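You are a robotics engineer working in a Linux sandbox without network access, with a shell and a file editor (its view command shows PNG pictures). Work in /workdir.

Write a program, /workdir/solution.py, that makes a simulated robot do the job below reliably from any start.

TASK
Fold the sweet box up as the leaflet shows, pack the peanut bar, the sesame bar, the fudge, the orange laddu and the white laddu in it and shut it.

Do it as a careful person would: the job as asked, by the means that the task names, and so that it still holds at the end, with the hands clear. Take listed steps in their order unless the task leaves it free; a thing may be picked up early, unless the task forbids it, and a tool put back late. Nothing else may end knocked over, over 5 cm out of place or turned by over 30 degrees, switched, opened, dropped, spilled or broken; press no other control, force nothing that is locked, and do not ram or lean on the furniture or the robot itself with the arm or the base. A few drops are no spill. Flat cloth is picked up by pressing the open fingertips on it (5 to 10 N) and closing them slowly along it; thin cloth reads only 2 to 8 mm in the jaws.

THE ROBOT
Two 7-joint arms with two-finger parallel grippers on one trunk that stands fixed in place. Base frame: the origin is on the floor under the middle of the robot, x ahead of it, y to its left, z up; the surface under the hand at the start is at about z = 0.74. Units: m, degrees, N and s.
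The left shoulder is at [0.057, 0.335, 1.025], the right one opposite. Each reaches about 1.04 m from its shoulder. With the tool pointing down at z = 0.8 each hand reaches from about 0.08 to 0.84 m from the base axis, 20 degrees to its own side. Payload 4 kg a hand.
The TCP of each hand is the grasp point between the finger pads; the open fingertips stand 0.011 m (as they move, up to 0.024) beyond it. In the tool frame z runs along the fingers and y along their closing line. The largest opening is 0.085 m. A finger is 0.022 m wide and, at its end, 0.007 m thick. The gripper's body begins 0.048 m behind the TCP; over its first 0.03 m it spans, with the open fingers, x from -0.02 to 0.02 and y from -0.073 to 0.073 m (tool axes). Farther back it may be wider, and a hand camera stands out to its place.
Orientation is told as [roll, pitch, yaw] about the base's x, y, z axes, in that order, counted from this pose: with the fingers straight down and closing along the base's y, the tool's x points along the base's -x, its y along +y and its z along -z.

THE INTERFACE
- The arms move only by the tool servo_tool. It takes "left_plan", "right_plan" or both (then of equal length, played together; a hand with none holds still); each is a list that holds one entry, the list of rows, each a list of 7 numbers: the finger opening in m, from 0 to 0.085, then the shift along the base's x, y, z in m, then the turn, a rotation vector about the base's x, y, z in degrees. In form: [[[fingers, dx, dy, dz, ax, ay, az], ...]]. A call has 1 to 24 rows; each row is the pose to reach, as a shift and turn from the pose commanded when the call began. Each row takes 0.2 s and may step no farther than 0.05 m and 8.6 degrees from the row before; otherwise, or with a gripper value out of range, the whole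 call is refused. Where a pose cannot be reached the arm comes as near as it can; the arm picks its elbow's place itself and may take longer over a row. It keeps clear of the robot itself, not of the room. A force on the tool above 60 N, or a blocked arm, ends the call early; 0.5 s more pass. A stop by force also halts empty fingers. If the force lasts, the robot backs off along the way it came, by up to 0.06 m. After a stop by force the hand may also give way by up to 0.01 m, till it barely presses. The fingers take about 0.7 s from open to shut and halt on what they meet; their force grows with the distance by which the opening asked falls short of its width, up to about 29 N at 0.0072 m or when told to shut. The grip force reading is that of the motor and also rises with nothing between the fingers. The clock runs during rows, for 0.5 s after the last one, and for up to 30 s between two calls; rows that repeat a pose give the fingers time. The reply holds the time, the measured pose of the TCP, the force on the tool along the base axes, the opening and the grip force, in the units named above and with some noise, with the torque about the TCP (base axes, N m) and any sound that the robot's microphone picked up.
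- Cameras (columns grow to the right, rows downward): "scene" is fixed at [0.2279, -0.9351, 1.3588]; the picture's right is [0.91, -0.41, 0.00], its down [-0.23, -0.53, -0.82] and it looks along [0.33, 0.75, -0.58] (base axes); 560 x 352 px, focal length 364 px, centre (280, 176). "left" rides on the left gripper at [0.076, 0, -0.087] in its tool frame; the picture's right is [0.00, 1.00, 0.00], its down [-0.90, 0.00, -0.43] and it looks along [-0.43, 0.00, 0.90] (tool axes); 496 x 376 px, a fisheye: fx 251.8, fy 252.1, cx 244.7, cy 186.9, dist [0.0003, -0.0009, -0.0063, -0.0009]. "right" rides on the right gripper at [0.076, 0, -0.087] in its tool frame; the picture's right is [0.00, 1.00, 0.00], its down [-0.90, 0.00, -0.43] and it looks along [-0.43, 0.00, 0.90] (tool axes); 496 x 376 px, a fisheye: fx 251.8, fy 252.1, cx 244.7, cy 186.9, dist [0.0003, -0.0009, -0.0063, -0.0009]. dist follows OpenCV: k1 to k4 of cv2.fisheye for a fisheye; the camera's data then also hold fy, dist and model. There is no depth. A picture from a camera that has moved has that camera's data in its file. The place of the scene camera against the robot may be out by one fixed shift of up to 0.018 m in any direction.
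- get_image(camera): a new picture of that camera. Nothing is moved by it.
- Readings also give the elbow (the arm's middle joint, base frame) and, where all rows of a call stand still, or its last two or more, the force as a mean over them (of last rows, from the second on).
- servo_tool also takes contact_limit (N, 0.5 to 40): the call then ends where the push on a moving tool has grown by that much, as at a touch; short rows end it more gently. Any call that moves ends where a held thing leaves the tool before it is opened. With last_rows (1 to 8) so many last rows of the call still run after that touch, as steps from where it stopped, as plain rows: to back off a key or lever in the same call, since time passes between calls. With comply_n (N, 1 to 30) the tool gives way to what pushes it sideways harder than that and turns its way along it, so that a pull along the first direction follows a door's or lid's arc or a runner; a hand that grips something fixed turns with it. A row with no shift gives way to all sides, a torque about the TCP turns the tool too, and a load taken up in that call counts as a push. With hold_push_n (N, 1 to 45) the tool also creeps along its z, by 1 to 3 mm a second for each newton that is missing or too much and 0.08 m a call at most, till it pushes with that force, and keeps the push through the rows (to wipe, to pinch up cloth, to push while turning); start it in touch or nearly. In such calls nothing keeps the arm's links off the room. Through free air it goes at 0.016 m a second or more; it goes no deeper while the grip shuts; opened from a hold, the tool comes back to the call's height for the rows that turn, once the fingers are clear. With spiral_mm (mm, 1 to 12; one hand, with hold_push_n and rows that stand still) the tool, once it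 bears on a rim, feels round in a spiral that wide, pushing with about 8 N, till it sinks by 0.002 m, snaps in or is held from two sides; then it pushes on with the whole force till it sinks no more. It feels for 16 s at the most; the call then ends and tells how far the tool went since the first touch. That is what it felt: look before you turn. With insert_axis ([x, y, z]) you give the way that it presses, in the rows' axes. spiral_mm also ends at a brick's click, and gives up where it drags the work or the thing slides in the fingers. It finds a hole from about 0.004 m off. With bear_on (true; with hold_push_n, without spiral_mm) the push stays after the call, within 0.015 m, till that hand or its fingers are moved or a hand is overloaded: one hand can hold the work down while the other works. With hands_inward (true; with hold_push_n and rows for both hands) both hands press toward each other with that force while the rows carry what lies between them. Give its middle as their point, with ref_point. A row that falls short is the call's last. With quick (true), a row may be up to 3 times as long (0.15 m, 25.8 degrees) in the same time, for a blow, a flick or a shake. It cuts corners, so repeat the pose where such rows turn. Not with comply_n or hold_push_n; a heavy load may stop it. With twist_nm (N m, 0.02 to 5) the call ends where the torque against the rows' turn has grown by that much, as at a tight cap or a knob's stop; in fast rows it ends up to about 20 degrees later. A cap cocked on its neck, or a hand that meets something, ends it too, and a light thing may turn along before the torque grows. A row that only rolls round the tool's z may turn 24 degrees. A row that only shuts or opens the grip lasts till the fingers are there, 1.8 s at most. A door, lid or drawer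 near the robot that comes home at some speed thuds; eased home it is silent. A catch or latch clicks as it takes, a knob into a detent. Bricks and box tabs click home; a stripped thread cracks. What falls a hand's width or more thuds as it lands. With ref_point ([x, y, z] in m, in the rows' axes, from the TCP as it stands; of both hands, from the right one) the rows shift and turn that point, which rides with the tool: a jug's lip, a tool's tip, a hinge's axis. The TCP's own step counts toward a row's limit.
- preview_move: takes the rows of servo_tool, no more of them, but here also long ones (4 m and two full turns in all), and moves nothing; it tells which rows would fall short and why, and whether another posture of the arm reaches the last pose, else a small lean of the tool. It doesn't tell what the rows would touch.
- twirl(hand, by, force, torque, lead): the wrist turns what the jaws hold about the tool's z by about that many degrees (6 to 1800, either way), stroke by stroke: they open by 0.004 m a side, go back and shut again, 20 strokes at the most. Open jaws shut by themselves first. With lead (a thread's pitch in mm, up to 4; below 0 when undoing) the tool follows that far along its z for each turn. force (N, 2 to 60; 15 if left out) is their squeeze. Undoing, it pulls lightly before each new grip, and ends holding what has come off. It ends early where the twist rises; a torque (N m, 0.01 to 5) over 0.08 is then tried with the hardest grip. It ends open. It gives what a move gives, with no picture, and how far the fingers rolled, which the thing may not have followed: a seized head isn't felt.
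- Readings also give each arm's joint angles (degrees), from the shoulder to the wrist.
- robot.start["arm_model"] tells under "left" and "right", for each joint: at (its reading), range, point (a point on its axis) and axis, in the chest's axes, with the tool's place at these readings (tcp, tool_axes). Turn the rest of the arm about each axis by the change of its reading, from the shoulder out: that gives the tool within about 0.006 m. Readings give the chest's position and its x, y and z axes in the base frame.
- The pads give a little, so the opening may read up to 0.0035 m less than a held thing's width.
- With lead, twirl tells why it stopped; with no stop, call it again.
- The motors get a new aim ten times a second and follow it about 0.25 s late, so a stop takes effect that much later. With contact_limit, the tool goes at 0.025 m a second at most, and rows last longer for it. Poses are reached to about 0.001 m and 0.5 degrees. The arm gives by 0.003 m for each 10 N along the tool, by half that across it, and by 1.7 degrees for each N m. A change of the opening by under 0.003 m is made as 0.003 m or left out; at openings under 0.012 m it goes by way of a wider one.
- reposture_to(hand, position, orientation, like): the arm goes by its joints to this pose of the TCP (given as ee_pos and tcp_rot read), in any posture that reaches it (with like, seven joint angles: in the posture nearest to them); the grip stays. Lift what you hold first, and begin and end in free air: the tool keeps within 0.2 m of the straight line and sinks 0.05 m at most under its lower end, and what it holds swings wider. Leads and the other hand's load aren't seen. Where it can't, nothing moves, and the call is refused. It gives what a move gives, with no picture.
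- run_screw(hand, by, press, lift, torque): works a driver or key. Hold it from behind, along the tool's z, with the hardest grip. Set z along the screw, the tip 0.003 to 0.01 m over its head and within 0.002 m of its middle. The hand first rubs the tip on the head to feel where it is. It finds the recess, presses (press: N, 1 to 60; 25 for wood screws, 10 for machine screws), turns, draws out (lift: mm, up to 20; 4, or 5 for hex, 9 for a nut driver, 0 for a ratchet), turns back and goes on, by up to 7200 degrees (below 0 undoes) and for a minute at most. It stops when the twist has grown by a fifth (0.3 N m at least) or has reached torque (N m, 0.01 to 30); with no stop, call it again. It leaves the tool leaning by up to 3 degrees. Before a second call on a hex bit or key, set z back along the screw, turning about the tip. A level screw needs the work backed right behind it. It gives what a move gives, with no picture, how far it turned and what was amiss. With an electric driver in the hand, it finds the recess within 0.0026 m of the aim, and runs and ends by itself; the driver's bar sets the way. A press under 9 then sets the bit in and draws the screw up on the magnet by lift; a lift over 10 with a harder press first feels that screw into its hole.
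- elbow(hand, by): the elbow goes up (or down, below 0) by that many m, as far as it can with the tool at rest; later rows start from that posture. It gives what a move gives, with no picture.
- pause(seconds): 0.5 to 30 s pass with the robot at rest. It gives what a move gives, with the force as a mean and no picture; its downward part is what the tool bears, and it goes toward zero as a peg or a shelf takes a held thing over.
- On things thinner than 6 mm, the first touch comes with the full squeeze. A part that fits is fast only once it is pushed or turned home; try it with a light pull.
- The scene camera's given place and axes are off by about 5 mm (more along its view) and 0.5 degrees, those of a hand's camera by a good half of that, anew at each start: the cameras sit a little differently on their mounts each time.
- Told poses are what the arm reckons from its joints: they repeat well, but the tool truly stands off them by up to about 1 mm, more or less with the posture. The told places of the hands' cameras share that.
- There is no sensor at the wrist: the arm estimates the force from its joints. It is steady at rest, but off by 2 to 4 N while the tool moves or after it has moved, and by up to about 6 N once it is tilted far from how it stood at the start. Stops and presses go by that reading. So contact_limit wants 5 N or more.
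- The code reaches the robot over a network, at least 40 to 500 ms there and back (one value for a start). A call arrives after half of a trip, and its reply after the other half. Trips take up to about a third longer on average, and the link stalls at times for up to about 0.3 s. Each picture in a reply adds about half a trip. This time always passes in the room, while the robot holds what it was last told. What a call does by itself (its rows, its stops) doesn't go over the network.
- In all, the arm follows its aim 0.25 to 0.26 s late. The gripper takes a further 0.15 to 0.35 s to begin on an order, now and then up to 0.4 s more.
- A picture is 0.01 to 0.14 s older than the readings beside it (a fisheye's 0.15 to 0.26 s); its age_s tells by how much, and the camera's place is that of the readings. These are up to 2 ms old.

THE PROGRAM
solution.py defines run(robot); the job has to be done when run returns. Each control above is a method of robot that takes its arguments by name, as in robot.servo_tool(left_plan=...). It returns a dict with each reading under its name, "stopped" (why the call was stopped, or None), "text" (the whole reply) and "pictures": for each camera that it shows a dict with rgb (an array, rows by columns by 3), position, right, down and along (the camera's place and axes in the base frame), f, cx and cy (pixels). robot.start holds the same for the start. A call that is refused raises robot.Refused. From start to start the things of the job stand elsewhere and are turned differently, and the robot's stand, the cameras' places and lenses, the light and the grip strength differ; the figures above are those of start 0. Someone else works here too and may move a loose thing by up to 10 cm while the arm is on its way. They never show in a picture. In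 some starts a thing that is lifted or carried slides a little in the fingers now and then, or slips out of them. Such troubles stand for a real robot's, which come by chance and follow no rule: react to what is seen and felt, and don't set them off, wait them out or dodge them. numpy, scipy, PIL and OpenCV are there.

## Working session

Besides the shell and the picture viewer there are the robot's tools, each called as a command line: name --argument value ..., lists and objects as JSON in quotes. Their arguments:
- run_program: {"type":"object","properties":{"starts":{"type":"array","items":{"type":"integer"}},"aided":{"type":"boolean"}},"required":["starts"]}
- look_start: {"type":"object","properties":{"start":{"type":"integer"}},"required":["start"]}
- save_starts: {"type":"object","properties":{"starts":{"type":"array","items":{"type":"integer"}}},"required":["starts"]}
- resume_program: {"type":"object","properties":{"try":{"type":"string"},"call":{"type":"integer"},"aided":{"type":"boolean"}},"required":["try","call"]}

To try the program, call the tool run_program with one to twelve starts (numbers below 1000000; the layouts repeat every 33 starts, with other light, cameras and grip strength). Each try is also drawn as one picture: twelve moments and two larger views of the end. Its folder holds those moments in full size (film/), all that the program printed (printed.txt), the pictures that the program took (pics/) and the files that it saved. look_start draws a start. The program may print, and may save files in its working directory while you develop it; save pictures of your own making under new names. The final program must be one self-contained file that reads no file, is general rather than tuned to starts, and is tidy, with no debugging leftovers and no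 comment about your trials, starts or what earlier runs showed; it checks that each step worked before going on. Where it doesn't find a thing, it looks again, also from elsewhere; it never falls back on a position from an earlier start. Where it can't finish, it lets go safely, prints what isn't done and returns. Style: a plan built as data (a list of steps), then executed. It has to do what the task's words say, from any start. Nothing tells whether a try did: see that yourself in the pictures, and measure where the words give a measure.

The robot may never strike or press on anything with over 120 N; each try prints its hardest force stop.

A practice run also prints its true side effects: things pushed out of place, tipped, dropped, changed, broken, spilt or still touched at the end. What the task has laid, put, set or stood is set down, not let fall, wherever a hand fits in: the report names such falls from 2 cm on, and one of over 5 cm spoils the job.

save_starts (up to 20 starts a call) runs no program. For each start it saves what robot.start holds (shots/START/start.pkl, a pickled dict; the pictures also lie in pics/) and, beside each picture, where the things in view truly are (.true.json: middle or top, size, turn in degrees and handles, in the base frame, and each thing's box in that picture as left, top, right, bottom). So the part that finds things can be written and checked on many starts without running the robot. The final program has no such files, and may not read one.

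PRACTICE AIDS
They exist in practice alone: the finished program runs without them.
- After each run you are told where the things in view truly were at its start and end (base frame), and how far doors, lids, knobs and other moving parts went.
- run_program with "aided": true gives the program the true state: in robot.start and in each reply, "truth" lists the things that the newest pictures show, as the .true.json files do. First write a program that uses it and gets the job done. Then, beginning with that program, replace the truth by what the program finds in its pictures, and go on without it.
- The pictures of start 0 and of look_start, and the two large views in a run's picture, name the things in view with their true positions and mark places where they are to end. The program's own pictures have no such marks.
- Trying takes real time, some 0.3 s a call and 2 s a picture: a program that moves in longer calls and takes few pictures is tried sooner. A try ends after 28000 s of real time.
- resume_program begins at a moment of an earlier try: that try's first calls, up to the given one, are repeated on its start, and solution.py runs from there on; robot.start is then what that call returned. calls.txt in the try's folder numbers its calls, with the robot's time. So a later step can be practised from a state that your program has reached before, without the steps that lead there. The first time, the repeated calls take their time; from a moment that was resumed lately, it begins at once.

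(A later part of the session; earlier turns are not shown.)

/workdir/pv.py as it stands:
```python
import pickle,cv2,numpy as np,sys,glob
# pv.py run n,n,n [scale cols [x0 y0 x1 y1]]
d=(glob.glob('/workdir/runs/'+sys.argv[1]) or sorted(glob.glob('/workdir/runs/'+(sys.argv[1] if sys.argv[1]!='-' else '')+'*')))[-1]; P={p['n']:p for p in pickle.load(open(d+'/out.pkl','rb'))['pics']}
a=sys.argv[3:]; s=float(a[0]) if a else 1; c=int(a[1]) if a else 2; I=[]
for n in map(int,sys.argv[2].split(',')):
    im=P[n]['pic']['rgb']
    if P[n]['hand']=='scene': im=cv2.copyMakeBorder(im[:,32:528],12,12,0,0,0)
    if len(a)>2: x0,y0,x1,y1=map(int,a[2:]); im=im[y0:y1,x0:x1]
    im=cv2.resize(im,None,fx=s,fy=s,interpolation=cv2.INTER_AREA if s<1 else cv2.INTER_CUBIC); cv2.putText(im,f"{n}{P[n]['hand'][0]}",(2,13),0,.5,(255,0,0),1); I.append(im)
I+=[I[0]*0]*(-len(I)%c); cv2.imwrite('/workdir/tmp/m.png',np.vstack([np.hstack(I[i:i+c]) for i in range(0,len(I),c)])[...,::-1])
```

run_program --starts '[25,28,3,8,11,13]' --aided true

```text
start 25: the program ran to its end; ended at 655 s after 399 calls; force stops 0; side effects: none; picture: runs/064_start25/film.png
truly, at the start (base frame, m): sweet box middle [0.649, -0.227, 0.741], turned -180.0 degrees; peanut bar middle [0.791, 0.273, 0.75], turned 2.0 degrees; sweet box inside top [0.649, -0.228, 0.743], turned -180.0 degrees; sesame bar middle [0.796, 0.085, 0.75], turned 179.0 degrees; fudge middle [0.968, 0.068, 0.751], turned -98.0 degrees; orange laddu middle [0.728, 0.105, 0.756], turned -65.0 degrees; white laddu middle [0.714, 0.24, 0.756], turned 57.0 degrees; sweet box right front ear middle [0.531, -0.105, 0.741], turned to -0.0 degrees (shut 90.0, open 0.0); sweet box right side middle [0.532, -0.227,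 0.741], turned to 0.0 degrees (shut 90.0, open 0.0); sweet box front wall middle [0.648, -0.104, 0.741], turned to -0.0 degrees (shut 90.0, open 0.0); sweet box wall top middle [0.648, -0.075, 0.741], turned to -0.0 degrees (shut 90.0, open 0.0); sweet box inner wall middle [0.648, -0.047, 0.741], turned to 0.0 degrees (shut 90.0, open 0.0); sweet box right back ear middle [0.533, -0.349, 0.741], turned to 0.0 degrees (shut 90.0, open 0.0)
truly, at the end (base frame, m): sweet box inside top [0.571, -0.099, 0.743], turned 180.0 degrees; sweet box wall top middle [0.571, -0.004, 0.793], turned to 78.2 degrees (shut 90.0, open 0.0); sweet box front wall middle [0.571, -0.001, 0.767], turned to 89.6 degrees (shut 90.0, open 0.0); sweet box inner wall middle [0.571, -0.008, 0.769], turned to 100.8 degrees (shut 90.0, open 0.0); sweet box lid flap middle [0.571, -0.012, 0.769], turned to 86.5 degrees (shut 90.0, open 0.0); sweet box back wall middle [0.57, -0.195, 0.767], turned to 87.6 degrees (shut 90.0, open 0.0); sweet box lid middle [0.571, -0.105, 0.791], turned to 93.2 degrees (shut 90.0, open 0.0); sweet box right lid wing middle [0.483, -0.101, 0.771], turned to 87.9 degrees (shut 90.0, open 0.0); sweet box right side middle [0.479, -0.097, 0.767], turned to 89.4 degrees (shut 90.0, open 0.0); sweet box left lid wing middle [0.658, -0.102, 0.771], turned to 89.0 degrees (shut 90.0, open 0.0); sweet box left side middle [0.662, -0.098, 0.767], turned to 89.4 degrees (shut 90.0, open 0.0)
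truly, parts that move: sweet box right front ear turns from 90 (shut) to 0 (open) degrees: -0 at the start, -78.9 to 133.3 on the way, 89.6 at the end; sweet box right side turns from 90 (shut) to 0 (open) degrees: 0 at the start, 0 to 161.4 on the way, 89.4 at the end; sweet box front wall turns from 90 (shut) to 0 (open) degrees: -0 at the start, -0 to 92 on the way, 89.6 at the end; sweet box wall top turns from 90 (shut) to 0 (open) degrees: -0 at the start, -0 to 80.8 on the way, 78.2 at the end; sweet box inner wall turns from 90 (shut) to 0 (open) degrees: 0 at the start, 0 to 117.5 on the way, 100.8 at the end; sweet box right back ear turns from 90 (shut) to 0 (open) degrees: 0 at the start, -78.9 to 172 on the way, 89.4 at the end; sweet box lid turns from 90 (shut) to 0 (open) degrees: 0 at the start, -1.1 to 93.2 on the way, 93.2 at the end; sweet box back wall turns from 90 (shut) to 0 (open) degrees: -0 at the start, -2.1 to 90.5 on the way, 87.6 at the end

start 28: the program ran to its end; ended at 672 s after 389 calls; force stops 0; side effects: none; picture: runs/064_start28/film.png
truly, at the start (base frame, m): sweet box middle [0.578, -0.043, 0.741], turned -175.0 degrees; peanut bar middle [0.718, 0.148, 0.75], turned 42.0 degrees; sweet box inside top [0.578, -0.045, 0.743], turned -175.0 degrees; sesame bar middle [0.894, 0.159, 0.75], turned -14.0 degrees; fudge middle [0.773, 0.291, 0.751], turned 177.0 degrees; orange laddu middle [0.611, 0.351, 0.756], turned -93.0 degrees; white laddu middle [0.564, 0.218, 0.756], turned 1.0 degrees; sweet box right side middle [0.462, -0.054, 0.741], turned to 0.0 degrees (shut 90.0, open 0.0); sweet box right back ear middle [0.473, -0.176, 0.741], turned to 0.0 degrees (shut 90.0, open 0.0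); sweet box back wall middle [0.59, -0.165, 0.741], turned to -0.0 degrees (shut 90.0, open 0.0); sweet box right front ear middle [0.45, 0.068, 0.741], turned to -0.0 degrees (shut 90.0, open 0.0); sweet box right lid wing middle [0.495, -0.295, 0.741], turned to 0.0 degrees (shut 90.0, open 0.0); sweet box lid middle [0.601, -0.281, 0.741], turned to 0.0 degrees (shut 90.0, open 0.0); sweet box front wall middle [0.567, 0.078, 0.741], turned to -0.0 degrees (shut 90.0, open 0.0); sweet box wall top middle [0.564, 0.107, 0.741], turned to -0.0 degrees (shut 90.0, open 0.0); sweet box left side middle [0.695, -0.032, 0.741], turned to 0.0 degrees (shut 90.0, open 0.0)
truly, at the end (base frame, m): sweet box middle [0.514, -0.324, 0.741], turned 176.0 degrees; peanut bar middle [0.543, -0.368, 0.753], turned -5.0 degrees; sweet box inside top [0.514, -0.326, 0.743], turned 176.0 degrees; sesame bar middle [0.484, -0.36, 0.753], turned -3.0 degrees; fudge middle [0.519, -0.281, 0.754], turned 86.0 degrees; orange laddu middle [0.463, -0.282, 0.759], turned -96.0 degrees; white laddu middle [0.573, -0.29, 0.759], turned -2.0 degrees; sweet box lid flap middle [0.495, -0.61, 0.902], turned to 41.3 degrees (shut 90.0, open 0.0); sweet box wall top middle [0.52, -0.231, 0.793], turned to 83.7 degrees (shut 90.0, open 0.0); sweet box front wall middle [0.52, -0.227, 0.767], turned to 89.5 degrees (shut 90.0, open 0.0); sweet box inner wall middle [0.52, -0.234, 0.768], turned to 95.4 degrees (shut 90.0, open 0.0); sweet box lid middle [0.5, -0.536, 0.823], turned to 12.4 degrees (shut 90.0, open 0.0); sweet box right lid wing middle [0.409, -0.52, 0.84], turned to 76.2 degrees (shut 90.0, open 0.0); sweet box left lid wing middle [0.588, -0.532, 0.841], turned to 89.5 degrees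 (shut 90.0, open 0.0); sweet box right side middle [0.422, -0.318, 0.767], turned to 88.9 degrees (shut 90.0, open 0.0); sweet box left front ear middle [0.583, -0.235, 0.768], turned to 89.6 degrees (shut 90.0, open 0.0)
truly, parts that move: sweet box right side turns from 90 (shut) to 0 (open) degrees: 0 at the start, 0 to 161.7 on the way, 88.9 at the end; sweet box right back ear turns from 90 (shut) to 0 (open) degrees: 0 at the start, -78.9 to 172 on the way, 88.9 at the end; sweet box back wall turns from 90 (shut) to 0 (open) degrees: -0 at the start, -1.1 to 90.9 on the way, 27.1 at the end; sweet box right front ear turns from 90 (shut) to 0 (open) degrees: -0 at the start, -78.9 to 133.4 on the way, 89.6 at the end; sweet box right lid wing turns from 90 (shut) to 0 (open) degrees: 0 at the start, 0 to 172 on the way, 76.2 at the end; sweet box lid turns from 90 (shut) to 0 (open) degrees: 0 at the start, -1.3 to 40.9 on the way, 12.4 at the end; sweet box front wall turns from 90 (shut) to 0 (open) degrees: -0 at the start, -0 to 91.8 on the way, 89.5 at the end; sweet box wall top turns from 90 (shut) to 0 (open) degrees: -0 at the start, -0 to 96.9 on the way, 83.7 at the end

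start 3: the program ran to its end; ended at 325 s after 202 calls; force stops 1, the hardest at 60 N; side effects: none; picture: runs/064_start3/film.png
truly, at the start (base frame, m): sweet box middle [0.57, -0.239, 0.741], turned 172.0 degrees; peanut bar middle [0.498, 0.151, 0.75], turned -3.0 degrees; sweet box inside top [0.57, -0.241, 0.743], turned 172.0 degrees; sesame bar middle [0.698, 0.043, 0.75], turned 9.0 degrees; fudge middle [0.813, -0.026, 0.751], turned 92.0 degrees; orange laddu middle [0.601, 0.072, 0.756], turned 17.0 degrees; white laddu middle [0.5, 0.028, 0.756], turned 155.0 degrees; sweet box right side middle [0.454, -0.223, 0.741], turned to 0.0 degrees (shut 90.0, open 0.0); sweet box right front ear middle [0.472, -0.101, 0.741], turned to -0.0 degrees (shut 90.0, open 0.0); sweet box right back ear middle [0.437, -0.343, 0.741], turned to 0.0 degrees (shut 90.0, open 0.0); sweet box front wall middle [0.588, -0.118, 0.741], turned to -0.0 degrees (shut 90.0, open 0.0); sweet box back wall middle [0.552, -0.36, 0.741], turned to -0.0 degrees (shut 90.0, open 0.0); sweet box wall top middle [0.592, -0.09, 0.741], turned to -0.0 degrees (shut 90.0, open 0.0); sweet box inner wall middle [0.596, -0.062, 0.741], turned to 0.0 degrees (shut 90.0, open 0.0); sweet box left side middle [0.686, -0.256, 0.741], turned to 0.0 degrees (shut 90.0, open 0.0); sweet box left front ear middle [0.703, -0.135, 0.741], turned to -0.0 degrees (shut 90.0, open 0.0)
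truly, at the end (base frame, m): sweet box middle [0.528, -0.229, 0.742], turned -179.0 degrees; peanut bar middle [0.498, 0.151, 0.75], turned -3.0 degrees; sweet box inside top [0.528, -0.231, 0.743], turned -179.0 degrees; sesame bar middle [0.698, 0.043, 0.75], turned 9.0 degrees; fudge middle [0.813, -0.026, 0.751], turned 92.0 degrees; orange laddu middle [0.601, 0.072, 0.756], turned 17.0 degrees; white laddu middle [0.52, 0.058, 0.756], turned 154.0 degrees; sweet box inner wall middle [0.526, -0.119, 0.801], turned to 73.8 degrees (shut 90.0, open 0.0); sweet box wall top middle [0.526, -0.099, 0.784], turned to 22.5 degrees (shut 90.0, open 0.0); sweet box front wall middle [0.526, -0.116, 0.761], turned to 50.2 degrees (shut 90.0, open 0.0); sweet box left front ear middle [0.592, -0.13, 0.771], turned to 81.1 degrees (shut 90.0, open 0.0); sweet box right front ear middle [0.461, -0.133, 0.77], turned to 82.6 degrees (shut 90.0, open 0.0); sweet box back wall middle [0.53, -0.351, 0.742], turned to -0.0 degrees (shut 90.0, open 0.0); sweet box left side middle [0.623, -0.227, 0.767], turned to 82.5 degrees (shut 90.0, open 0.0); sweet box left back ear middle [0.641, -0.343, 0.765], turned to -35.8 degrees (shut 90.0, open 0.0); sweet box right side middle [0.434, -0.23, 0.767], turned to 84.3 degrees (shut 90.0, open 0.0)
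truly, parts that move: sweet box right side turns from 90 (shut) to 0 (open) degrees: 0 at the start, 0 to 161.5 on the way, 84.3 at the end; sweet box right front ear turns from 90 (shut) to 0 (open) degrees: -0 at the start, -78.9 to 132.8 on the way, 82.6 at the end; sweet box right back ear turns from 90 (shut) to 0 (open) degrees: 0 at the start, -78.9 to 0 on the way, -38 at the end; sweet box front wall turns from 90 (shut) to 0 (open) degrees: -0 at the start, -0 to 92.1 on the way, 50.2 at the end; sweet box back wall turns from 90 (shut) to 0 (open) degrees: -0 at the start, -0.4 to 1 on the way, -0 at the end; sweet box wall top turns from 90 (shut) to 0 (open) degrees: -0 at the start, -0 to 68.4 on the way, 22.5 at the end; sweet box inner wall turns from 90 (shut) to 0 (open) degrees: 0 at the start, 0 to 124.1 on the way, 73.8 at the end; sweet box left side turns from 90 (shut) to 0 (open) degrees: 0 at the start, 0 to 160.9 on the way, 82.5 at the end

start 8: the program ran to its end; ended at 660 s after 391 calls; force stops 0; side effects: wj box flap is still touched; picture: runs/064_start8/film.png
truly, at the start (base frame, m): sweet box middle [0.621, -0.279, 0.741], turned -165.0 degrees; peanut bar middle [0.556, 0.202, 0.75], turned -46.0 degrees; sweet box inside top [0.621, -0.281, 0.743], turned -165.0 degrees; sesame bar middle [0.851, 0.179, 0.75], turned -44.0 degrees; fudge middle [0.542, 0.027, 0.751], turned -146.0 degrees; orange laddu middle [0.658, 0.17, 0.756], turned -67.0 degrees; white laddu middle [0.707, 0.003, 0.756], turned -107.0 degrees; sweet box right side middle [0.508, -0.31, 0.741], turned to 0.0 degrees (shut 90.0, open 0.0); sweet box right front ear middle [0.475, -0.192, 0.741], turned to -0.0 degrees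 (shut 90.0, open 0.0); sweet box right back ear middle [0.54, -0.428, 0.741], turned to 0.0 degrees (shut 90.0, open 0.0); sweet box front wall middle [0.588, -0.161, 0.741], turned to -0.0 degrees (shut 90.0, open 0.0); sweet box inner wall middle [0.573, -0.106, 0.741], turned to 0.0 degrees (shut 90.0, open 0.0); sweet box wall top middle [0.581, -0.134, 0.741], turned to -0.0 degrees (shut 90.0, open 0.0); sweet box back wall middle [0.653, -0.397, 0.741], turned to -0.0 degrees (shut 90.0, open 0.0); sweet box left side middle [0.734, -0.248, 0.741], turned to 0.0 degrees (shut 90.0, open 0.0); sweet box left front ear middle [0.701, -0.13, 0.741], turned to -0.0 degrees (shut 90.0, open 0.0)
truly, at the end (base frame, m): sweet box middle [0.493, -0.292, 0.741], turned 136.0 degrees; peanut bar middle [0.486, -0.342, 0.753], turned -44.0 degrees; sesame bar middle [0.444, -0.299, 0.753], turned 137.0 degrees; fudge middle [0.521, -0.264, 0.754], turned 137.0 degrees; orange laddu middle [0.481, -0.223, 0.759], turned -96.0 degrees; white laddu middle [0.566, -0.298, 0.759], turned -136.0 degrees; sweet box wall top middle [0.558, -0.224, 0.793], turned to 80.0 degrees (shut 90.0, open 0.0); sweet box lid flap middle [0.509, -0.275, 0.958], turned to 2.0 degrees (shut 90.0, open 0.0); sweet box inner wall middle [0.555, -0.227, 0.769], turned to 99.1 degrees (shut 90.0, open 0.0); sweet box front wall middle [0.56, -0.222, 0.767], turned to 89.5 degrees (shut 90.0, open 0.0); sweet box lid middle [0.464, -0.323, 0.867], turned to 35.2 degrees (shut 90.0, open 0.0); sweet box right lid wing middle [0.409, -0.246, 0.858], turned to 75.5 degrees (shut 90.0, open 0.0); sweet box right side middle [0.427, -0.228, 0.767], turned to 88.8 degrees (shut 90.0, open 0.0);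 sweet box left side middle [0.56, -0.355, 0.767], turned to 88.8 degrees (shut 90.0, open 0.0); sweet box left lid wing middle [0.539, -0.37, 0.858], turned to 89.0 degrees (shut 90.0, open 0.0); sweet box back wall middle [0.427, -0.361, 0.767], turned to 90.5 degrees (shut 90.0, open 0.0)
truly, parts that move: sweet box right side turns from 90 (shut) to 0 (open) degrees: 0 at the start, 0 to 161.5 on the way, 88.8 at the end; sweet box right front ear turns from 90 (shut) to 0 (open) degrees: -0 at the start, -78.9 to 132.2 on the way, 89.6 at the end; sweet box right back ear turns from 90 (shut) to 0 (open) degrees: 0 at the start, -78.9 to 172 on the way, 88.8 at the end; sweet box front wall turns from 90 (shut) to 0 (open) degrees: -0 at the start, -0 to 91.7 on the way, 89.5 at the end; sweet box inner wall turns from 90 (shut) to 0 (open) degrees: 0 at the start, 0 to 109.1 on the way, 99.1 at the end; sweet box wall top turns from 90 (shut) to 0 (open) degrees: -0 at the start, -0 to 96.3 on the way, 80 at the end; sweet box back wall turns from 90 (shut) to 0 (open) degrees: -0 at the start, -1.1 to 90.9 on the way, 90.5 at the end; sweet box left side turns from 90 (shut) to 0 (open) degrees: 0 at the start, 0 to 160.4 on the way, 88.8 at the end

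start 11: the program ran to its end; ended at 593 s after 361 calls; force stops 0; side effects: wj box flap is still touched; picture: runs/064_start11/film.png
truly, at the start (base frame, m): sweet box middle [0.61, -0.193, 0.741], turned 147.0 degrees; peanut bar middle [0.835, 0.095, 0.75], turned 15.0 degrees; sweet box inside top [0.609, -0.194, 0.743], turned 147.0 degrees; sesame bar middle [0.545, 0.177, 0.75], turned -168.0 degrees; fudge middle [0.545, 0.054, 0.751], turned -153.0 degrees; orange laddu middle [0.63, 0.093, 0.756], turned -47.0 degrees; white laddu middle [0.724, 0.192, 0.756], turned 73.0 degrees; sweet box back wall middle [0.544, -0.295, 0.741], turned to -0.0 degrees (shut 90.0, open 0.0); sweet box left back ear middle [0.642, -0.359, 0.741], turned to 0.0 degrees (shut 90.0, open 0.0); sweet box lid middle [0.48, -0.393, 0.741], turned to 0.0 degrees (shut 90.0, open 0.0); sweet box right back ear middle [0.446, -0.231, 0.741], turned to 0.0 degrees (shut 90.0, open 0.0); sweet box left lid wing middle [0.568, -0.455, 0.741], turned to 0.0 degrees (shut 90.0, open 0.0); sweet box left side middle [0.709, -0.257, 0.741], turned to 0.0 degrees (shut 90.0, open 0.0); sweet box right lid wing middle [0.388, -0.338, 0.741], turned to 0.0 degrees (shut 90.0, open 0.0); sweet box right side middle [0.512, -0.129, 0.741], turned to 0.0 degrees (shut 90.0, open 0.0); sweet box lid flap middle [0.418, -0.487, 0.741], turned to 0.0 degrees (shut 90.0, open 0.0)
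truly, at the end (base frame, m): sweet box middle [0.472, -0.326, 0.741], turned 144.0 degrees; peanut bar middle [0.467, -0.379, 0.753], turned -39.0 degrees; sweet box inside top [0.471, -0.328, 0.743], turned 144.0 degrees; sesame bar middle [0.423, -0.343, 0.753], turned 145.0 degrees; fudge middle [0.492, -0.299, 0.754], turned 144.0 degrees; orange laddu middle [0.444, -0.267, 0.759], turned -68.0 degrees; white laddu middle [0.538, -0.332, 0.759], turned 37.0 degrees; sweet box wall top middle [0.527, -0.251, 0.794], turned to 73.6 degrees (shut 90.0, open 0.0); sweet box inner wall middle [0.525, -0.254, 0.769], turned to 105.3 degrees (shut 90.0, open 0.0); sweet box left lid wing middle [0.471, -0.474, 0.881], turned to 89.2 degrees (shut 90.0, open 0.0); sweet box lid flap middle [0.382, -0.449, 0.986], turned to 13.0 degrees (shut 90.0, open 0.0); sweet box front wall middle [0.529, -0.248, 0.767], turned to 89.7 degrees (shut 90.0, open 0.0); sweet box lid middle [0.39, -0.438, 0.875], turned to 23.8 degrees (shut 90.0, open 0.0); sweet box right side middle [0.398, -0.272, 0.767], turned to 88.5 degrees (shut 90.0, open 0.0); sweet box left side middle [0.546, -0.381, 0.767], turned to 88.7 degrees (shut 90.0, open 0.0); sweet box right lid wing middle [0.326, -0.369, 0.881], turned to 74.1 degrees (shut 90.0, open 0.0)
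truly, parts that move: sweet box back wall turns from 90 (shut) to 0 (open) degrees: -0 at the start, -1.4 to 90.9 on the way, 59.1 at the end; sweet box left back ear turns from 90 (shut) to 0 (open) degrees: 0 at the start, -77.8 to 172 on the way, 88.5 at the end; sweet box lid turns from 90 (shut) to 0 (open) degrees: 0 at the start, -1.1 to 41.2 on the way, 23.8 at the end; sweet box right back ear turns from 90 (shut) to 0 (open) degrees: 0 at the start, -78.8 to 172 on the way, 88.9 at the end; sweet box left lid wing turns from 90 (shut) to 0 (open) degrees: 0 at the start, 0 to 172 on the way, 89.2 at the end; sweet box left side turns from 90 (shut) to 0 (open) degrees: 0 at the start, 0 to 161.1 on the way, 88.7 at the end; sweet box right lid wing turns from 90 (shut) to 0 (open) degrees: 0 at the start, 0 to 172 on the way, 74.1 at the end; sweet box right side turns from 90 (shut) to 0 (open) degrees: 0 at the start, 0 to 161.3 on the way, 88.5 at the end

start 13: the program ran to its end; ended at 379 s after 219 calls; force stops 0; side effects: none; picture: runs/064_start13/film.png
truly, at the start (base frame, m): sweet box middle [0.7, -0.206, 0.741], turned 159.0 degrees; peanut bar middle [0.737, 0.055, 0.75], turned 90.0 degrees; sweet box inside top [0.7, -0.207, 0.743], turned 159.0 degrees; sesame bar middle [0.658, 0.149, 0.75], turned -75.0 degrees; fudge middle [0.598, 0.008, 0.751], turned -83.0 degrees; orange laddu middle [0.742, 0.242, 0.756], turned -30.0 degrees; white laddu middle [0.516, -0.055, 0.756], turned 72.0 degrees; sweet box right back ear middle [0.548, -0.279, 0.741], turned to 0.0 degrees (shut 90.0, open 0.0); sweet box right side middle [0.59, -0.165, 0.741], turned to 0.0 degrees (shut 90.0, open 0.0); sweet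 box right lid wing middle [0.515, -0.396, 0.741], turned to 0.0 degrees (shut 90.0, open 0.0); sweet box back wall middle [0.657, -0.32, 0.741], turned to -0.0 degrees (shut 90.0, open 0.0); sweet box lid middle [0.616, -0.43, 0.741], turned to 0.0 degrees (shut 90.0, open 0.0); sweet box right front ear middle [0.634, -0.05, 0.741], turned to -0.0 degrees (shut 90.0, open 0.0); sweet box front wall middle [0.743, -0.091, 0.741], turned to -0.0 degrees (shut 90.0, open 0.0); sweet box left back ear middle [0.767, -0.361, 0.741], turned to 0.0 degrees (shut 90.0, open 0.0); sweet box lid flap middle [0.577, -0.535, 0.741], turned to 0.0 degrees (shut 90.0, open 0.0)
truly, at the end (base frame, m): sweet box middle [0.545, -0.202, 0.742], turned -179.0 degrees; peanut bar middle [0.737, 0.055, 0.75], turned 90.0 degrees; sweet box inside top [0.545, -0.203, 0.743], turned -179.0 degrees; sesame bar middle [0.658, 0.149, 0.75], turned -75.0 degrees; fudge middle [0.542, 0.103, 0.751], turned -115.0 degrees; orange laddu middle [0.742, 0.242, 0.756], turned -30.0 degrees; white laddu middle [0.522, 0.174, 0.756], turned 83.0 degrees; sweet box inner wall middle [0.543, -0.089, 0.803], turned to 74.1 degrees (shut 90.0, open 0.0); sweet box wall top middle [0.543, -0.071, 0.784], turned to 16.8 degrees (shut 90.0, open 0.0); sweet box front wall middle [0.543, -0.088, 0.761], turned to 50.1 degrees (shut 90.0, open 0.0); sweet box left front ear middle [0.61, -0.103, 0.771], turned to 80.4 degrees (shut 90.0, open 0.0); sweet box right front ear middle [0.478, -0.105, 0.77], turned to 81.9 degrees (shut 90.0, open 0.0); sweet box back wall middle [0.546, -0.324, 0.742], turned to -0.0 degrees (shut 90.0, open 0.0); sweet box left side middle [0.64, -0.2, 0.767], turned to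 81.7 degrees (shut 90.0, open 0.0); sweet box left back ear middle [0.656, -0.317, 0.765], turned to -32.3 degrees (shut 90.0, open 0.0); sweet box right side middle [0.45, -0.203, 0.767], turned to 83.5 degrees (shut 90.0, open 0.0)
truly, parts that move: sweet box right back ear turns from 90 (shut) to 0 (open) degrees: 0 at the start, -78.9 to 0 on the way, -37.7 at the end; sweet box right side turns from 90 (shut) to 0 (open) degrees: 0 at the start, 0 to 161.6 on the way, 83.5 at the end; sweet box right lid wing turns from 90 (shut) to 0 (open) degrees: 0 at the start, 0 to 0.1 on the way, 0.1 at the end; sweet box back wall turns from 90 (shut) to 0 (open) degrees: -0 at the start, -2 to 1.3 on the way, -0 at the end; sweet box lid turns from 90 (shut) to 0 (open) degrees: 0 at the start, 0 to 0 on the way, -0 at the end; sweet box right front ear turns from 90 (shut) to 0 (open) degrees: -0 at the start, -78.9 to 133.1 on the way, 81.9 at the end; sweet box front wall turns from 90 (shut) to 0 (open) degrees: -0 at the start, -0 to 92.3 on the way, 50.1 at the end; sweet box left back ear turns from 90 (shut) to 0 (open) degrees: 0 at the start, -62.3 to 0.1 on the way, -32.3 at the end
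```

```bash
cd /workdir && ./lg 64 -q | grep -v 'held thing' | cut -c1-150 | awk '/!J/{j++; if(j>14) next} {print}'
```

```text
03/11:35
## 064_start3
[9]!! 125 stopped in row 2 (right hand): the force on the tool passed its limit at 60 N (the readings are from after the stop); the commanded pose is 
[9]XX 125 roll the inner wall in: a move was stopped: stopped in row 2 (right hand): the force on the tool passed its limit at 60 N (the readings are 
[9]XX 154 roll the inner wall in: the inner wall didn't reach its slots
[9]XX 172 roll the inner wall in: the inner wall didn't reach its slots
[9]XX 200 roll the inner wall in: the inner wall didn't reach its slots
[9]XX FAILED
## 064_start8
[17]XX 253 pack the peanut bar: the peanut bar hasn't arrived
[18]!! 290 stopped in row 3 (left hand): the force on the tool changed by as much as was asked; the commanded pose now lies on the row's line, as far 
[22]XX 344 shut the lid: the box isn't where it was
[22]XX 363 shut the lid: the box isn't where it was
[22]XX 379 shut the lid: the box isn't where it was
[22]!G 389 gap -40
[22]!J 389 left 46 84 -35 3 34 93 -46
[22]!! 389 left hand out of reach, approached as far as the arm can: row 16 (row 16: joint 4 at its end (1 is at the shoulder); short by 0.012 m and 0
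[22]XX 389 shut the lid: a move was stopped: out of reach
[22]!G 391 gap -1
[22]!J 391 left 48 81 -30 1 30 97 -49
[22]!! 391 left hand out of reach, approached as far as the arm can: row 7 (row 7: joint 4 at its end (1 is at the shoulder); short by 0.014 m and 0.0
[22]XX FAILED
## 064_start13
[3]!J 44 left 24 52 -20 98 -13 2 45
[9]!! 142 right hand out of reach, approached as far as the arm can: row 16 (row 16: the arm would meet the other arm; short by 0.007 m and 0.0 degree
[9]XX 142 roll the inner wall in: a move was stopped: out of reach
[9]XX 171 roll the inner wall in: the inner wall didn't reach its slots
[9]XX 189 roll the inner wall in: the inner wall didn't reach its slots
[9]XX 217 roll the inner wall in: the inner wall didn't reach its slots
[9]XX FAILED
## 064_start28
[0]!! reposture [-27.8, 33.9, -64.7, 84.9, 30.8, 80.6, 141.9] None
[18]!J 251 left 14 49 0 89 9 8 -12
[18]!J 256 left 15 48 1 90 9 7 -11
[18]XX 280 pack the sesame bar: the sesame bar hasn't arrived
[22]XX 357 shut the lid: the box isn't where it was
[22]XX 365 shut the lid: the box isn't where it was
[22]!G 375 gap -34
[22]!! 375 left hand out of reach, approached as far as the arm can: row 16 (row 16: the arm would meet the other arm; short by 0.01 m and 0.0 degrees
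[22]XX 375 shut the lid: a move was stopped: out of reach
[22]!G 377 gap -23
[22]!J 377 left 51 78 7 2 -7 100 -51
[22]!J 387 right -51 65 23 17 -38 117 49
[22]!! 387 right hand out of reach, approached as far as the arm can: row 6 (row 6: joint 6 at its end (1 is at the shoulder); short by 0.009 m and 2.
[22]XX 387 shut the lid: a move was stopped: out of reach
[22]!J 389 right -54 65 8 15 -25 117 46
[22]!! 389 right hand out of reach, approached as far as the arm can: row 4 (row 4: joint 6 at its end (1 is at the shoulder); short by 0.01 m and 0.0
[22]XX FAILED
## 064_start11
[19]XX 266 pack the fudge: the fudge has been moved
[22]XX 324 shut the lid: the box isn't where it was
[22]XX 343 shut the lid: the box isn't where it was
[22]!G 353 gap -41
[22]!J 353 left 50 84 -17 2 16 92 -50
[22]!! 353 left hand out of reach, approached as far as the arm can: row 17 (row 17: joint 4 at its end (1 is at the shoulder); short by 0.017 m and 0
[22]XX 353 shut the lid: a move was stopped: out of reach
[22]!J 355 left 52 80 -2 2 3 98 -52
[22]!! 355 left hand out of reach, approached as far as the arm can: row 7 (row 7: joint 4 at its end (1 is at the shoulder); short by 0.008 m and 0.0
[22]!J 359 left 52 77 6 3 -5 98 -18
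[22]!! 359 left hand out of reach, approached as far as the arm can: row 9 (row 9: joint 4 at its end (1 is at the shoulder); short by 0.019 m and 4.0
[22]XX 359 shut the lid: a move was stopped: out of reach
[22]!J 361 left 52 76 13 2 -11 100 -18
[22]!! 361 left hand out of reach, approached as far as the arm can: row 6 (row 6: joint 4 at its end (1 is at the shoulder); short by 0.015 m and 0.0
[22]XX FAILED
## 064_start25
[0]!J 3 right -26 54 -33 67 29 66 173
[9]XX 122 roll the inner wall in: the tabs don't hold
[9]XX 144 roll the inner wall in: the tabs don't hold
[9]XX 166 roll the inner wall in: the tabs don't hold
[19]XX 331 pack the fudge: the fudge has been moved
[19]!! 348 stopped in row 3 (left hand): the force on the tool changed by as much as was asked; the commanded pose now lies on the row's line, as far 
[22]!G 395 gap -4
[22]== DONE t 655
```

```bash
cd /workdir && cat > st <<'E'
#!/bin/bash
# st run step [from [to]] : raw lines of a step
awk -v s="$2" '/^== /{p=($2==s)} p' runs/$1/log.txt | grep -v ' hold:' | sed -E 's/ t[0-9]+ / /; s/-0([ ,)])/0\1/g; s/^ +//' | sed -n "${3:-1},${4:-999}p" | cut -c1-${W:-150}
E
chmod +x st; for s in 8 28 11; do ./st 064_start$s 22 2 13; done; ./st 064_start25 22 2 12;  python3 pv.py 064_start11 319,320,324,325 1 2
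```

```text
334 shut_lid:3 R0,-420,200 fr(-2 -2 3)
335 shut_lid:4 L0,127,80
V337 0.93 at [ 551.3 -130. -0.6] err [ 1.7 0.4 -0.4]
338 shut_lid:8 L0,107,38 R0,-302,75 fr(-3 -2 0)
339 shut_lid:9 R0,-31,169 fr(-1 -4 3) *l29
340 shut_lid:12 R1,-74,73 w85.0 g2 fr(-5 -5 12) *bw90 *l41
V341 0.89 at [ 550.4 -128.5 -0.5] err [0.4 0.1 0.1] bw=91/90 l=42/41
342 shut_lid:16 fl(1 5 2) R5,-73,82 w85.0 g3 fr(-10 -20 44) *nbe100 *fbe99 *box2,5,-0
343 shut_lid:17 L0,135,106 fr(-5 -14 42) *box3,10,1
V344 0.14 at [ 550.5 -127. -0.1] err [-2.5 -8.8 -0.1] l=48/41 f=15/45 nbe=86/101 fbe=87/100
V344 0.02 at [ 550.5 -128.6 -0.1] err [ -2.5 -10.4 -0.1] f=15/45 nbe=86/101 fbe=87/100
XX 344 shut the lid: the box isn't where it was
347 shut_lid:3 R0,-420,200
348 shut_lid:4 L0,126,78 fr(0 -1 -3)
V350 0.74 at [ 518.8 -159.9 -0.4] err [ 1.6 -1. -0.4] f=44/45
351 shut_lid:8 L1,107,38 fl(0 3 1) R0,-302,74 fr(2 0 -4)
352 shut_lid:9 R0,-31,170 *l29
353 shut_lid:12 fl(0 3 0) R1,-73,74 fr(0 -3 9) *bw90 *l41
V354 0.89 at [ 519.1 -160.1 -0.5] err [ 1.7 -1.5 -0.2] bw=91/90 l=42/41
355 shut_lid:16 fl(1 5 0) R3,-73,83 w85.0 g2 fr(-7 -22 46) *nbe99 *fbe98 *box-1,4,-0
356 shut_lid:17 L0,135,104 fl(0 -2 4) fr(1 0 3) *nbe93 *fbe93 *box-1,45,1
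V357 0.03 at [ 527.9 -147.8 -1.3] err [ 9.9 -32.6 -1.3] f=15/45 nbe=86/93
V357 0.04 at [ 528.2 -145.7 -0.4] err [ 10.2 -30.5 -0.4] f=15/45 nbe=86/93
XX 357 shut the lid: the box isn't where it was
314 shut_lid:3 R-1,-420,200
315 shut_lid:4 L-1,127,78
V317 0.75 at [ 521.7 -162.2 -0.8] err [ 1. -1. -0.1]
318 shut_lid:8 L0,107,38 R0,-302,76
319 shut_lid:9 R0,-32,169 fr(-1 -3 2) *l29
320 shut_lid:12 R1,-74,73 fr(-3 -3 13) *bw90 *l41
V321 0.85 at [ 521.4 -161.7 -0.8] err [ 0.7 -1. 0.1] bw=91/90 l=42/41
322 shut_lid:16 fl(2 7 2) R4,-73,81 w85.0 g2 fr(-11 -21 47) *nbe99 *fbe98 *box1,4,1
323 shut_lid:17 L0,135,104 fr(-3 -12 39) *box3,14,0
V324 0.17 at [ 521.4 -158. -0.3] err [ -2.6 -10.2 0.3] l=48/41 f=15/45 nbe=89/100 fbe=90/100
V324 0.03 at [ 521.4 -158.7 -0.3] err [ -2.6 -11. 0.3] f=15/45 nbe=89/100 fbe=90/100
XX 324 shut the lid: the box isn't where it was
378 shut_lid:3 R0,-420,200
379 shut_lid:4 L0,128,79
V381 0.91 at [572.8 -99.6 -0.4] err [ 2. -0.7 -0.3]
382 shut_lid:8 L0,107,38 R0,-298,84 fr(-3 3 2)
383 shut_lid:9 fl(-3 2 2) R0,-32,168 fr(-3 0 3) *l29
384 shut_lid:12 R0,-73,68 w85.0 g1 *bw90 *l45
V385 0.84 at [572.4 -98.4 -0.2] err [ 1.7 -0.7 0.1] bw=92/90 l=43/45
386 shut_lid:16 R0,-63,58 fr(-3 -2 3) *l67
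387 shut_lid:17 L0,135,105 fr(-4 -1 2)
V388 0.70 at [570.4 -99.4 -0.2] err [-0.6 -1.7 0.4] l=65/67 nwi=78/87
389 shut_lid:20 L-1,91,75 fl(0 3 1) fr(-3 -2 2) *l69 *f104Traceback (most recent call last):
  File "/workdir/pv.py", line 6, in <module>
    im=P[n]['pic']['rgb']
       ~^^^
KeyError: 319
```

View /workdir/tmp/m.png

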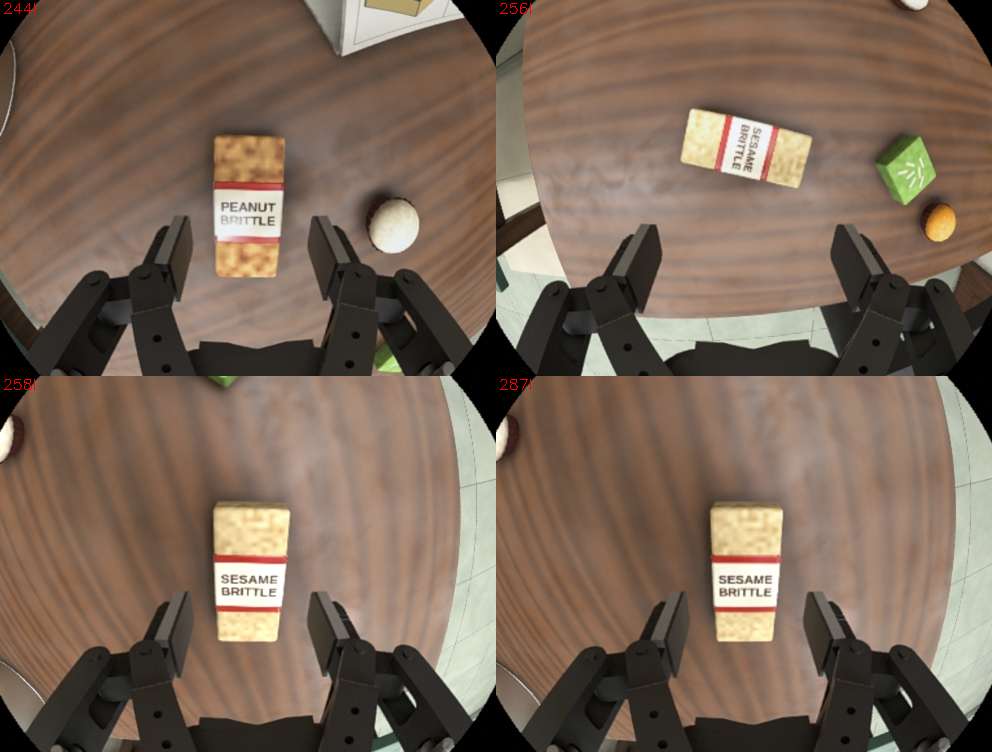

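```bash
cd /workdir && for r in 064_start8 064_start11 064_start25 060_start7; do echo $r; for k in 13 14 15 16; do ./st $r $k | grep -E '\*nwi' | sed -E 's/^[0-9]+ //' | awk '{o=$1; for(i=2;i<=NF;i++) if($i ~ /^\*(nwi|fwi|f[0-9])/) o=o" "$i; printf "%s | ", o}'; echo; done; done; ./st 064_start11 15 1 12; ./st 064_start11 14 1 5
```

```text
064_start8
fold_up:13 *nwi84 | fold_up:18 *nwi164 | fold_up:25 *nwi172 | fold_up:27 *nwi89 | 
prise:16 *nwi86 | prise:23 *nwi92 *fwi44 | prise:24 *nwi87 *fwi19 | 
prise:16 *nwi80 | prise:20 *nwi73 | prise:23 *f51 *nwi80 | 

064_start11
fold_up:13 *nwi79 | fold_up:18 *nwi165 | fold_up:25 *nwi172 | fold_up:27 *nwi89 | 
prise:16 *nwi84 | prise:20 *nwi88 | prise:24 *nwi84 *fwi30 | 
prise:16 *nwi78 | prise:20 *nwi72 | prise:23 *f50 *nwi79 | 

064_start25
fold_up:13 *nwi77 | fold_up:18 *nwi163 | fold_up:25 *nwi172 | fold_up:27 *nwi90 | 
prise:16 *nwi85 | prise:20 *nwi81 | prise:23 *nwi94 *fwi27 | prise:24 *nwi86 *fwi10 | 
prise:16 *nwi82 | prise:20 *nwi75 | prise:23 *f60 *nwi89 | prise:24 *f28 *nwi82 | 

060_start7
fold_up:13 *nwi82 | fold_up:18 *nwi165 | fold_up:25 *nwi172 | fold_up:27 *nwi91 | 
prise:21 *nwi94 *fwi64 | prise:22 *nwi89 *fwi31 | 
prise:19 *nwi80 | prise:21 *f51 *nwi88 | 

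== 15 crease the flap (call 195, t 295)
196 prise:14 L-89,-206,76 R-55,-345,86
V198 0.58 at [ 520.5 -167.9 -0.9] err [ 1.2 -0.8 -0.3] nwi=79/84
V198 0.63 at [ 519.5 -168. 0.1] err [ 0.2 -0.9 0.8] nwi=78/84
199 prise:16 L-89,-205,15 w2.7 g19 fl(4 0 1) *nwi78 *box1,2,-0
200 prise:20 L-89,-205,36 w2.7 g19 R-54,-345,86 *nwi72
201 prise:21 R-54,-326,12
202 prise:23 L-88,-206,15 w3.3 g19 fl(-2 14 5) R-52,-318,12 fr(2 -12 8) *f50 *nwi79
203 prise:24 L-89,-205,15 w2.7 g19 R-54,-342,74 *f22
204 prise:26 L-89,-205,76 R-54,-342,74
V206 0.81 at [ 518.7 -167.6 -0.3] err [ 0.4 -0.7 -0.2] f=23/22
V212 0.85 at [ 520.4 -170.1 -0.3] err [ 0.5 -0.8 -0.1]
== 14 crease the far wing (call 168, t 258)
169 prise:14 L-89,-258,80 R99,-258,86 *box-3,3,-1
V171 0.74 at [ 515.7 -167. 2. ] err [ 1.9 -0.4 0.3]
172 prise:16 L-88,-258,19 w2.7 g19 *nwi84
173 prise:20 L-92,-258,9 w2.7 g19 fl(2 -2 3) R100,-258,86 *nwi88 *box-2,0,0
```

```bash
cd /workdir && for s in 3 13 25 8; do echo "# $s"; ./st 064_start$s 8 | grep -E 'prise:2[1-4]' | head -3; ./st 064_start$s 9 2 15 | grep -v '^V'; done
```

```text
# 3
105 prise:21 L72,185,14 fl(2 3 1) *fw3
106 prise:23 L72,116,64 fl(1 2 3) R94,18,25 w3.2 g28 fr(-1 -3 1) *fw84 *wt5 *iw4 *ns74 *nfe88 *fs82 *ffe89 *box0,7,0
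107 prise:24 L72,214,95 R95,11,25 w2.7 g28 *fw38 *wt1 *nfe67 *ffe77 *box1,0,-0
117 roll_over:6 L0,130,76 fr(0 1 23) *fw85 *wt5 *nfe88 *ffe89
118 roll_over:8 L0,86,50 w62.4 g2 fl(1 2 7) fr(1 1 23) *fw92 *wt58 *iw16 *ns82 *nfe106 *ffe104
119 roll_over:9 L0,88,29 w19.7 g7 fl(0 3 11) fr(1 1 22) *iw99 *ns87 *nfe91 *fs87 *ffe91
120 roll_in:8 L1,92,13 w11.1 g4 fl(3 1 2) fr(0 1 23) *iw118
121 roll_in:10 L1,93,13 w9.2 g22 fl(4 -2 2) fr(0 1 23)
122 roll_in:15 L1,93,13 w9.2 g22 fl(-2 5 18) fr(0 1 22)
123 roll_in:16 fl(0 3 17) R-69,87,73
124 roll_in:19 fl(0 3 16) R-68,86,55 fr(-3 -3 17) *wt61
125 roll_in:19 R-69,82,52 *wt68 *iw112
!! 125 stopped in row 2 (right hand): the force on the tool passed its limit at 60 N (the readings are from after the stop); the commanded pose is now
XX 125 roll the inner wall in: a move was stopped: stopped in row 2 (right hand): the force on the tool passed its limit at 60 N (the readings are fro
127 let_go:5 L2,93,82 w25.9 g2 R-84,83,119 *fw88 *wt53 *iw104 *box-1,11,-3
128 find_box:4 L-57,186,159 R-71,-198,163 *fw50 *wt36 *iw70 *nfe83 *ffe81 *box-9,60,-1
# 13
123 prise:21 L72,185,14 fl(0 4 1) *fw3
124 prise:23 L72,116,64 fl(-2 4 3) R94,18,25 w3.1 g33 *fw86 *wt4 *iw3 *ns73 *nfe88 *fs83 *ffe89 *box1,8,1
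125 prise:24 L72,212,96 R94,10,25 w2.8 g33 fr(2 3 2) *fw39 *wt1 *nfe67 *ffe78 *box0,1,0
136 roll_over:6 L-1,129,77 fl(0 6 4) fr(-1 -1 26) *fw86 *wt5 *nfe88 *ffe89
137 roll_over:8 L0,86,51 w63.5 g3 fl(0 3 10) fr(-1 -1 26) *fw92 *wt58 *iw16 *ns81 *nfe107 *ffe106
138 roll_over:9 L0,88,31 w19.2 g7 fl(-2 4 15) fr(-1 -1 26) *fw90 *wt51 *iw105 *ns86 *nfe90 *fs86 *ffe90
139 roll_in:8 L-1,92,12 w10.9 g6 fr(-1 -1 26) *wt56 *iw121
140 roll_in:10 L-1,93,12 w9.3 g35 fl(-1 -3 -1) fr(-1 -1 26)
141 roll_in:15 L-1,93,12 w9.3 g35 fl(-5 2 16) fr(0 -1 26)
142 roll_in:16 fl(-2 0 15) R-69,79,90 fr(-3 0 2) *wt60
!! 142 right hand out of reach, approached as far as the arm can: row 16 (row 16: the arm would meet the other arm; short by 0.007 m and 0.0 degrees)
XX 142 roll the inner wall in: a move was stopped: out of reach
144 let_go:5 L1,92,82 w25.7 g2 R-85,79,158 *wt48 *iw108 *box2,11,-0
145 find_box:4 L-59,186,160 R-71,-199,167 *fw50 *wt33 *iw70 *ns84 *nfe82 *ffe80 *box-12,66,-0
146 find_box:4 L-67,130,168 R-68,-170,169 fr(-2 -4 0)
# 25
95 prise:21 L72,185,14 fl(-1 4 1) *fw3
96 prise:23 L72,116,64 R94,18,25 w3.2 g25 fr(-1 -3 1) *fw84 *wt5 *iw4 *ns74 *nfe88 *fs82 *ffe88 *box0,7,0
97 prise:24 L72,213,94 R94,10,25 w2.9 g26 *fw38 *wt1 *nfe67 *ffe76 *box-1,0,-0
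108 roll_over:6 L0,129,78 w62.8 g1 fl(-3 3 4) fr(-3 0 27) *fw82 *wt7 *nfe87 *ffe88
109 roll_over:8 L0,86,51 w63.2 g3 fl(-1 0 8) fr(-3 0 28) *fw92 *wt56 *iw18 *ns81 *nfe106 *ffe104
110 roll_over:9 L0,89,26 w14.8 g11 fl(-2 3 6) fr(-3 0 27) *fw89 *wt67 *iw101 *ns88 *nfe90 *fs88 *ffe90
111 roll_in:8 L-1,91,12 w9.6 g2 fl(-3 -1 0) fr(-3 0 28) *wt62 *iw117
112 roll_in:10 L-1,92,12 w9.2 g27 fl(-2 -5 0) fr(-3 0 28)
113 roll_in:15 L-1,92,12 w9.2 g28 fl(-8 1 12) fr(-2 0 27)
114 roll_in:16 fl(-5 -1 12) R-70,86,73
115 roll_in:19 fl(-5 -1 10) R-68,87,57 fr(-4 -3 20)
116 roll_in:19 fl(-4 -1 10) R-68,87,57 fr(-6 -4 29)
117 roll_in:19 fl(-4 0 9) R-68,87,56 fr(-6 -5 36) *wt66 *iw114
118 roll_in:19 fl(-2 -1 7) R-67,87,55 fr(-7 -6 41) *wt78 *iw103 *box2,-1,-0
119 roll_in:20 fl(-3 0 7) R-31,-60,110
120 roll_in:21 L0,94,90
# 8
107 prise:21 L72,184,14 fr(-3 -1 1) *fw3
108 prise:23 L71,115,64 R94,18,24 w3.2 g23 fr(-1 -3 0) *fw85 *wt5 *iw4 *ns74 *nfe88 *fs82 *ffe89 *box0,7,1
109 prise:24 L72,213,95 R95,10,25 w2.8 g23 *fw38 *wt1 *nfe67 *ffe76 *box-1,-1,0
119 roll_over:6 L-1,129,76 fr(1 1 22) *fw84 *wt5 *nfe88 *ffe88
120 roll_over:8 L0,85,51 w62.6 g2 fl(0 -1 6) fr(2 1 21) *fw92 *wt56 *iw18 *ns81 *nfe106 *ffe102
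121 roll_over:9 L0,87,29 w17.5 g24 fl(0 0 9) fr(2 1 21) *fw89 *wt96 *iw63 *ns90 *nfe90 *fs90 *ffe90
122 roll_in:8 L-1,87,13 w17.5 g17 fl(1 -5 -3) fr(1 1 22) *wt78 *iw90
123 roll_in:10 L-1,91,13 w9.1 g24 fl(0 -5 -2) fr(1 1 22) *wt71 *iw109
124 roll_in:15 L-1,91,13 w9.1 g24 fl(-6 1 16) fr(2 1 21)
125 roll_in:16 fl(-6 1 15) R-69,85,73 *wt74 *iw106
126 roll_in:19 fl(-6 2 15) R-67,81,51 fr(0 -6 10) *wt77
127 roll_in:19 fl(-6 2 15) R-67,82,51 fr(-2 -7 20) *wt80 *iw100
!! 127 heard: click, click
128 roll_in:20 fl(-5 1 15) R-30,-61,110
129 roll_in:21 L0,94,90 fl(1 -1 -3) *box-1,0,-0
```

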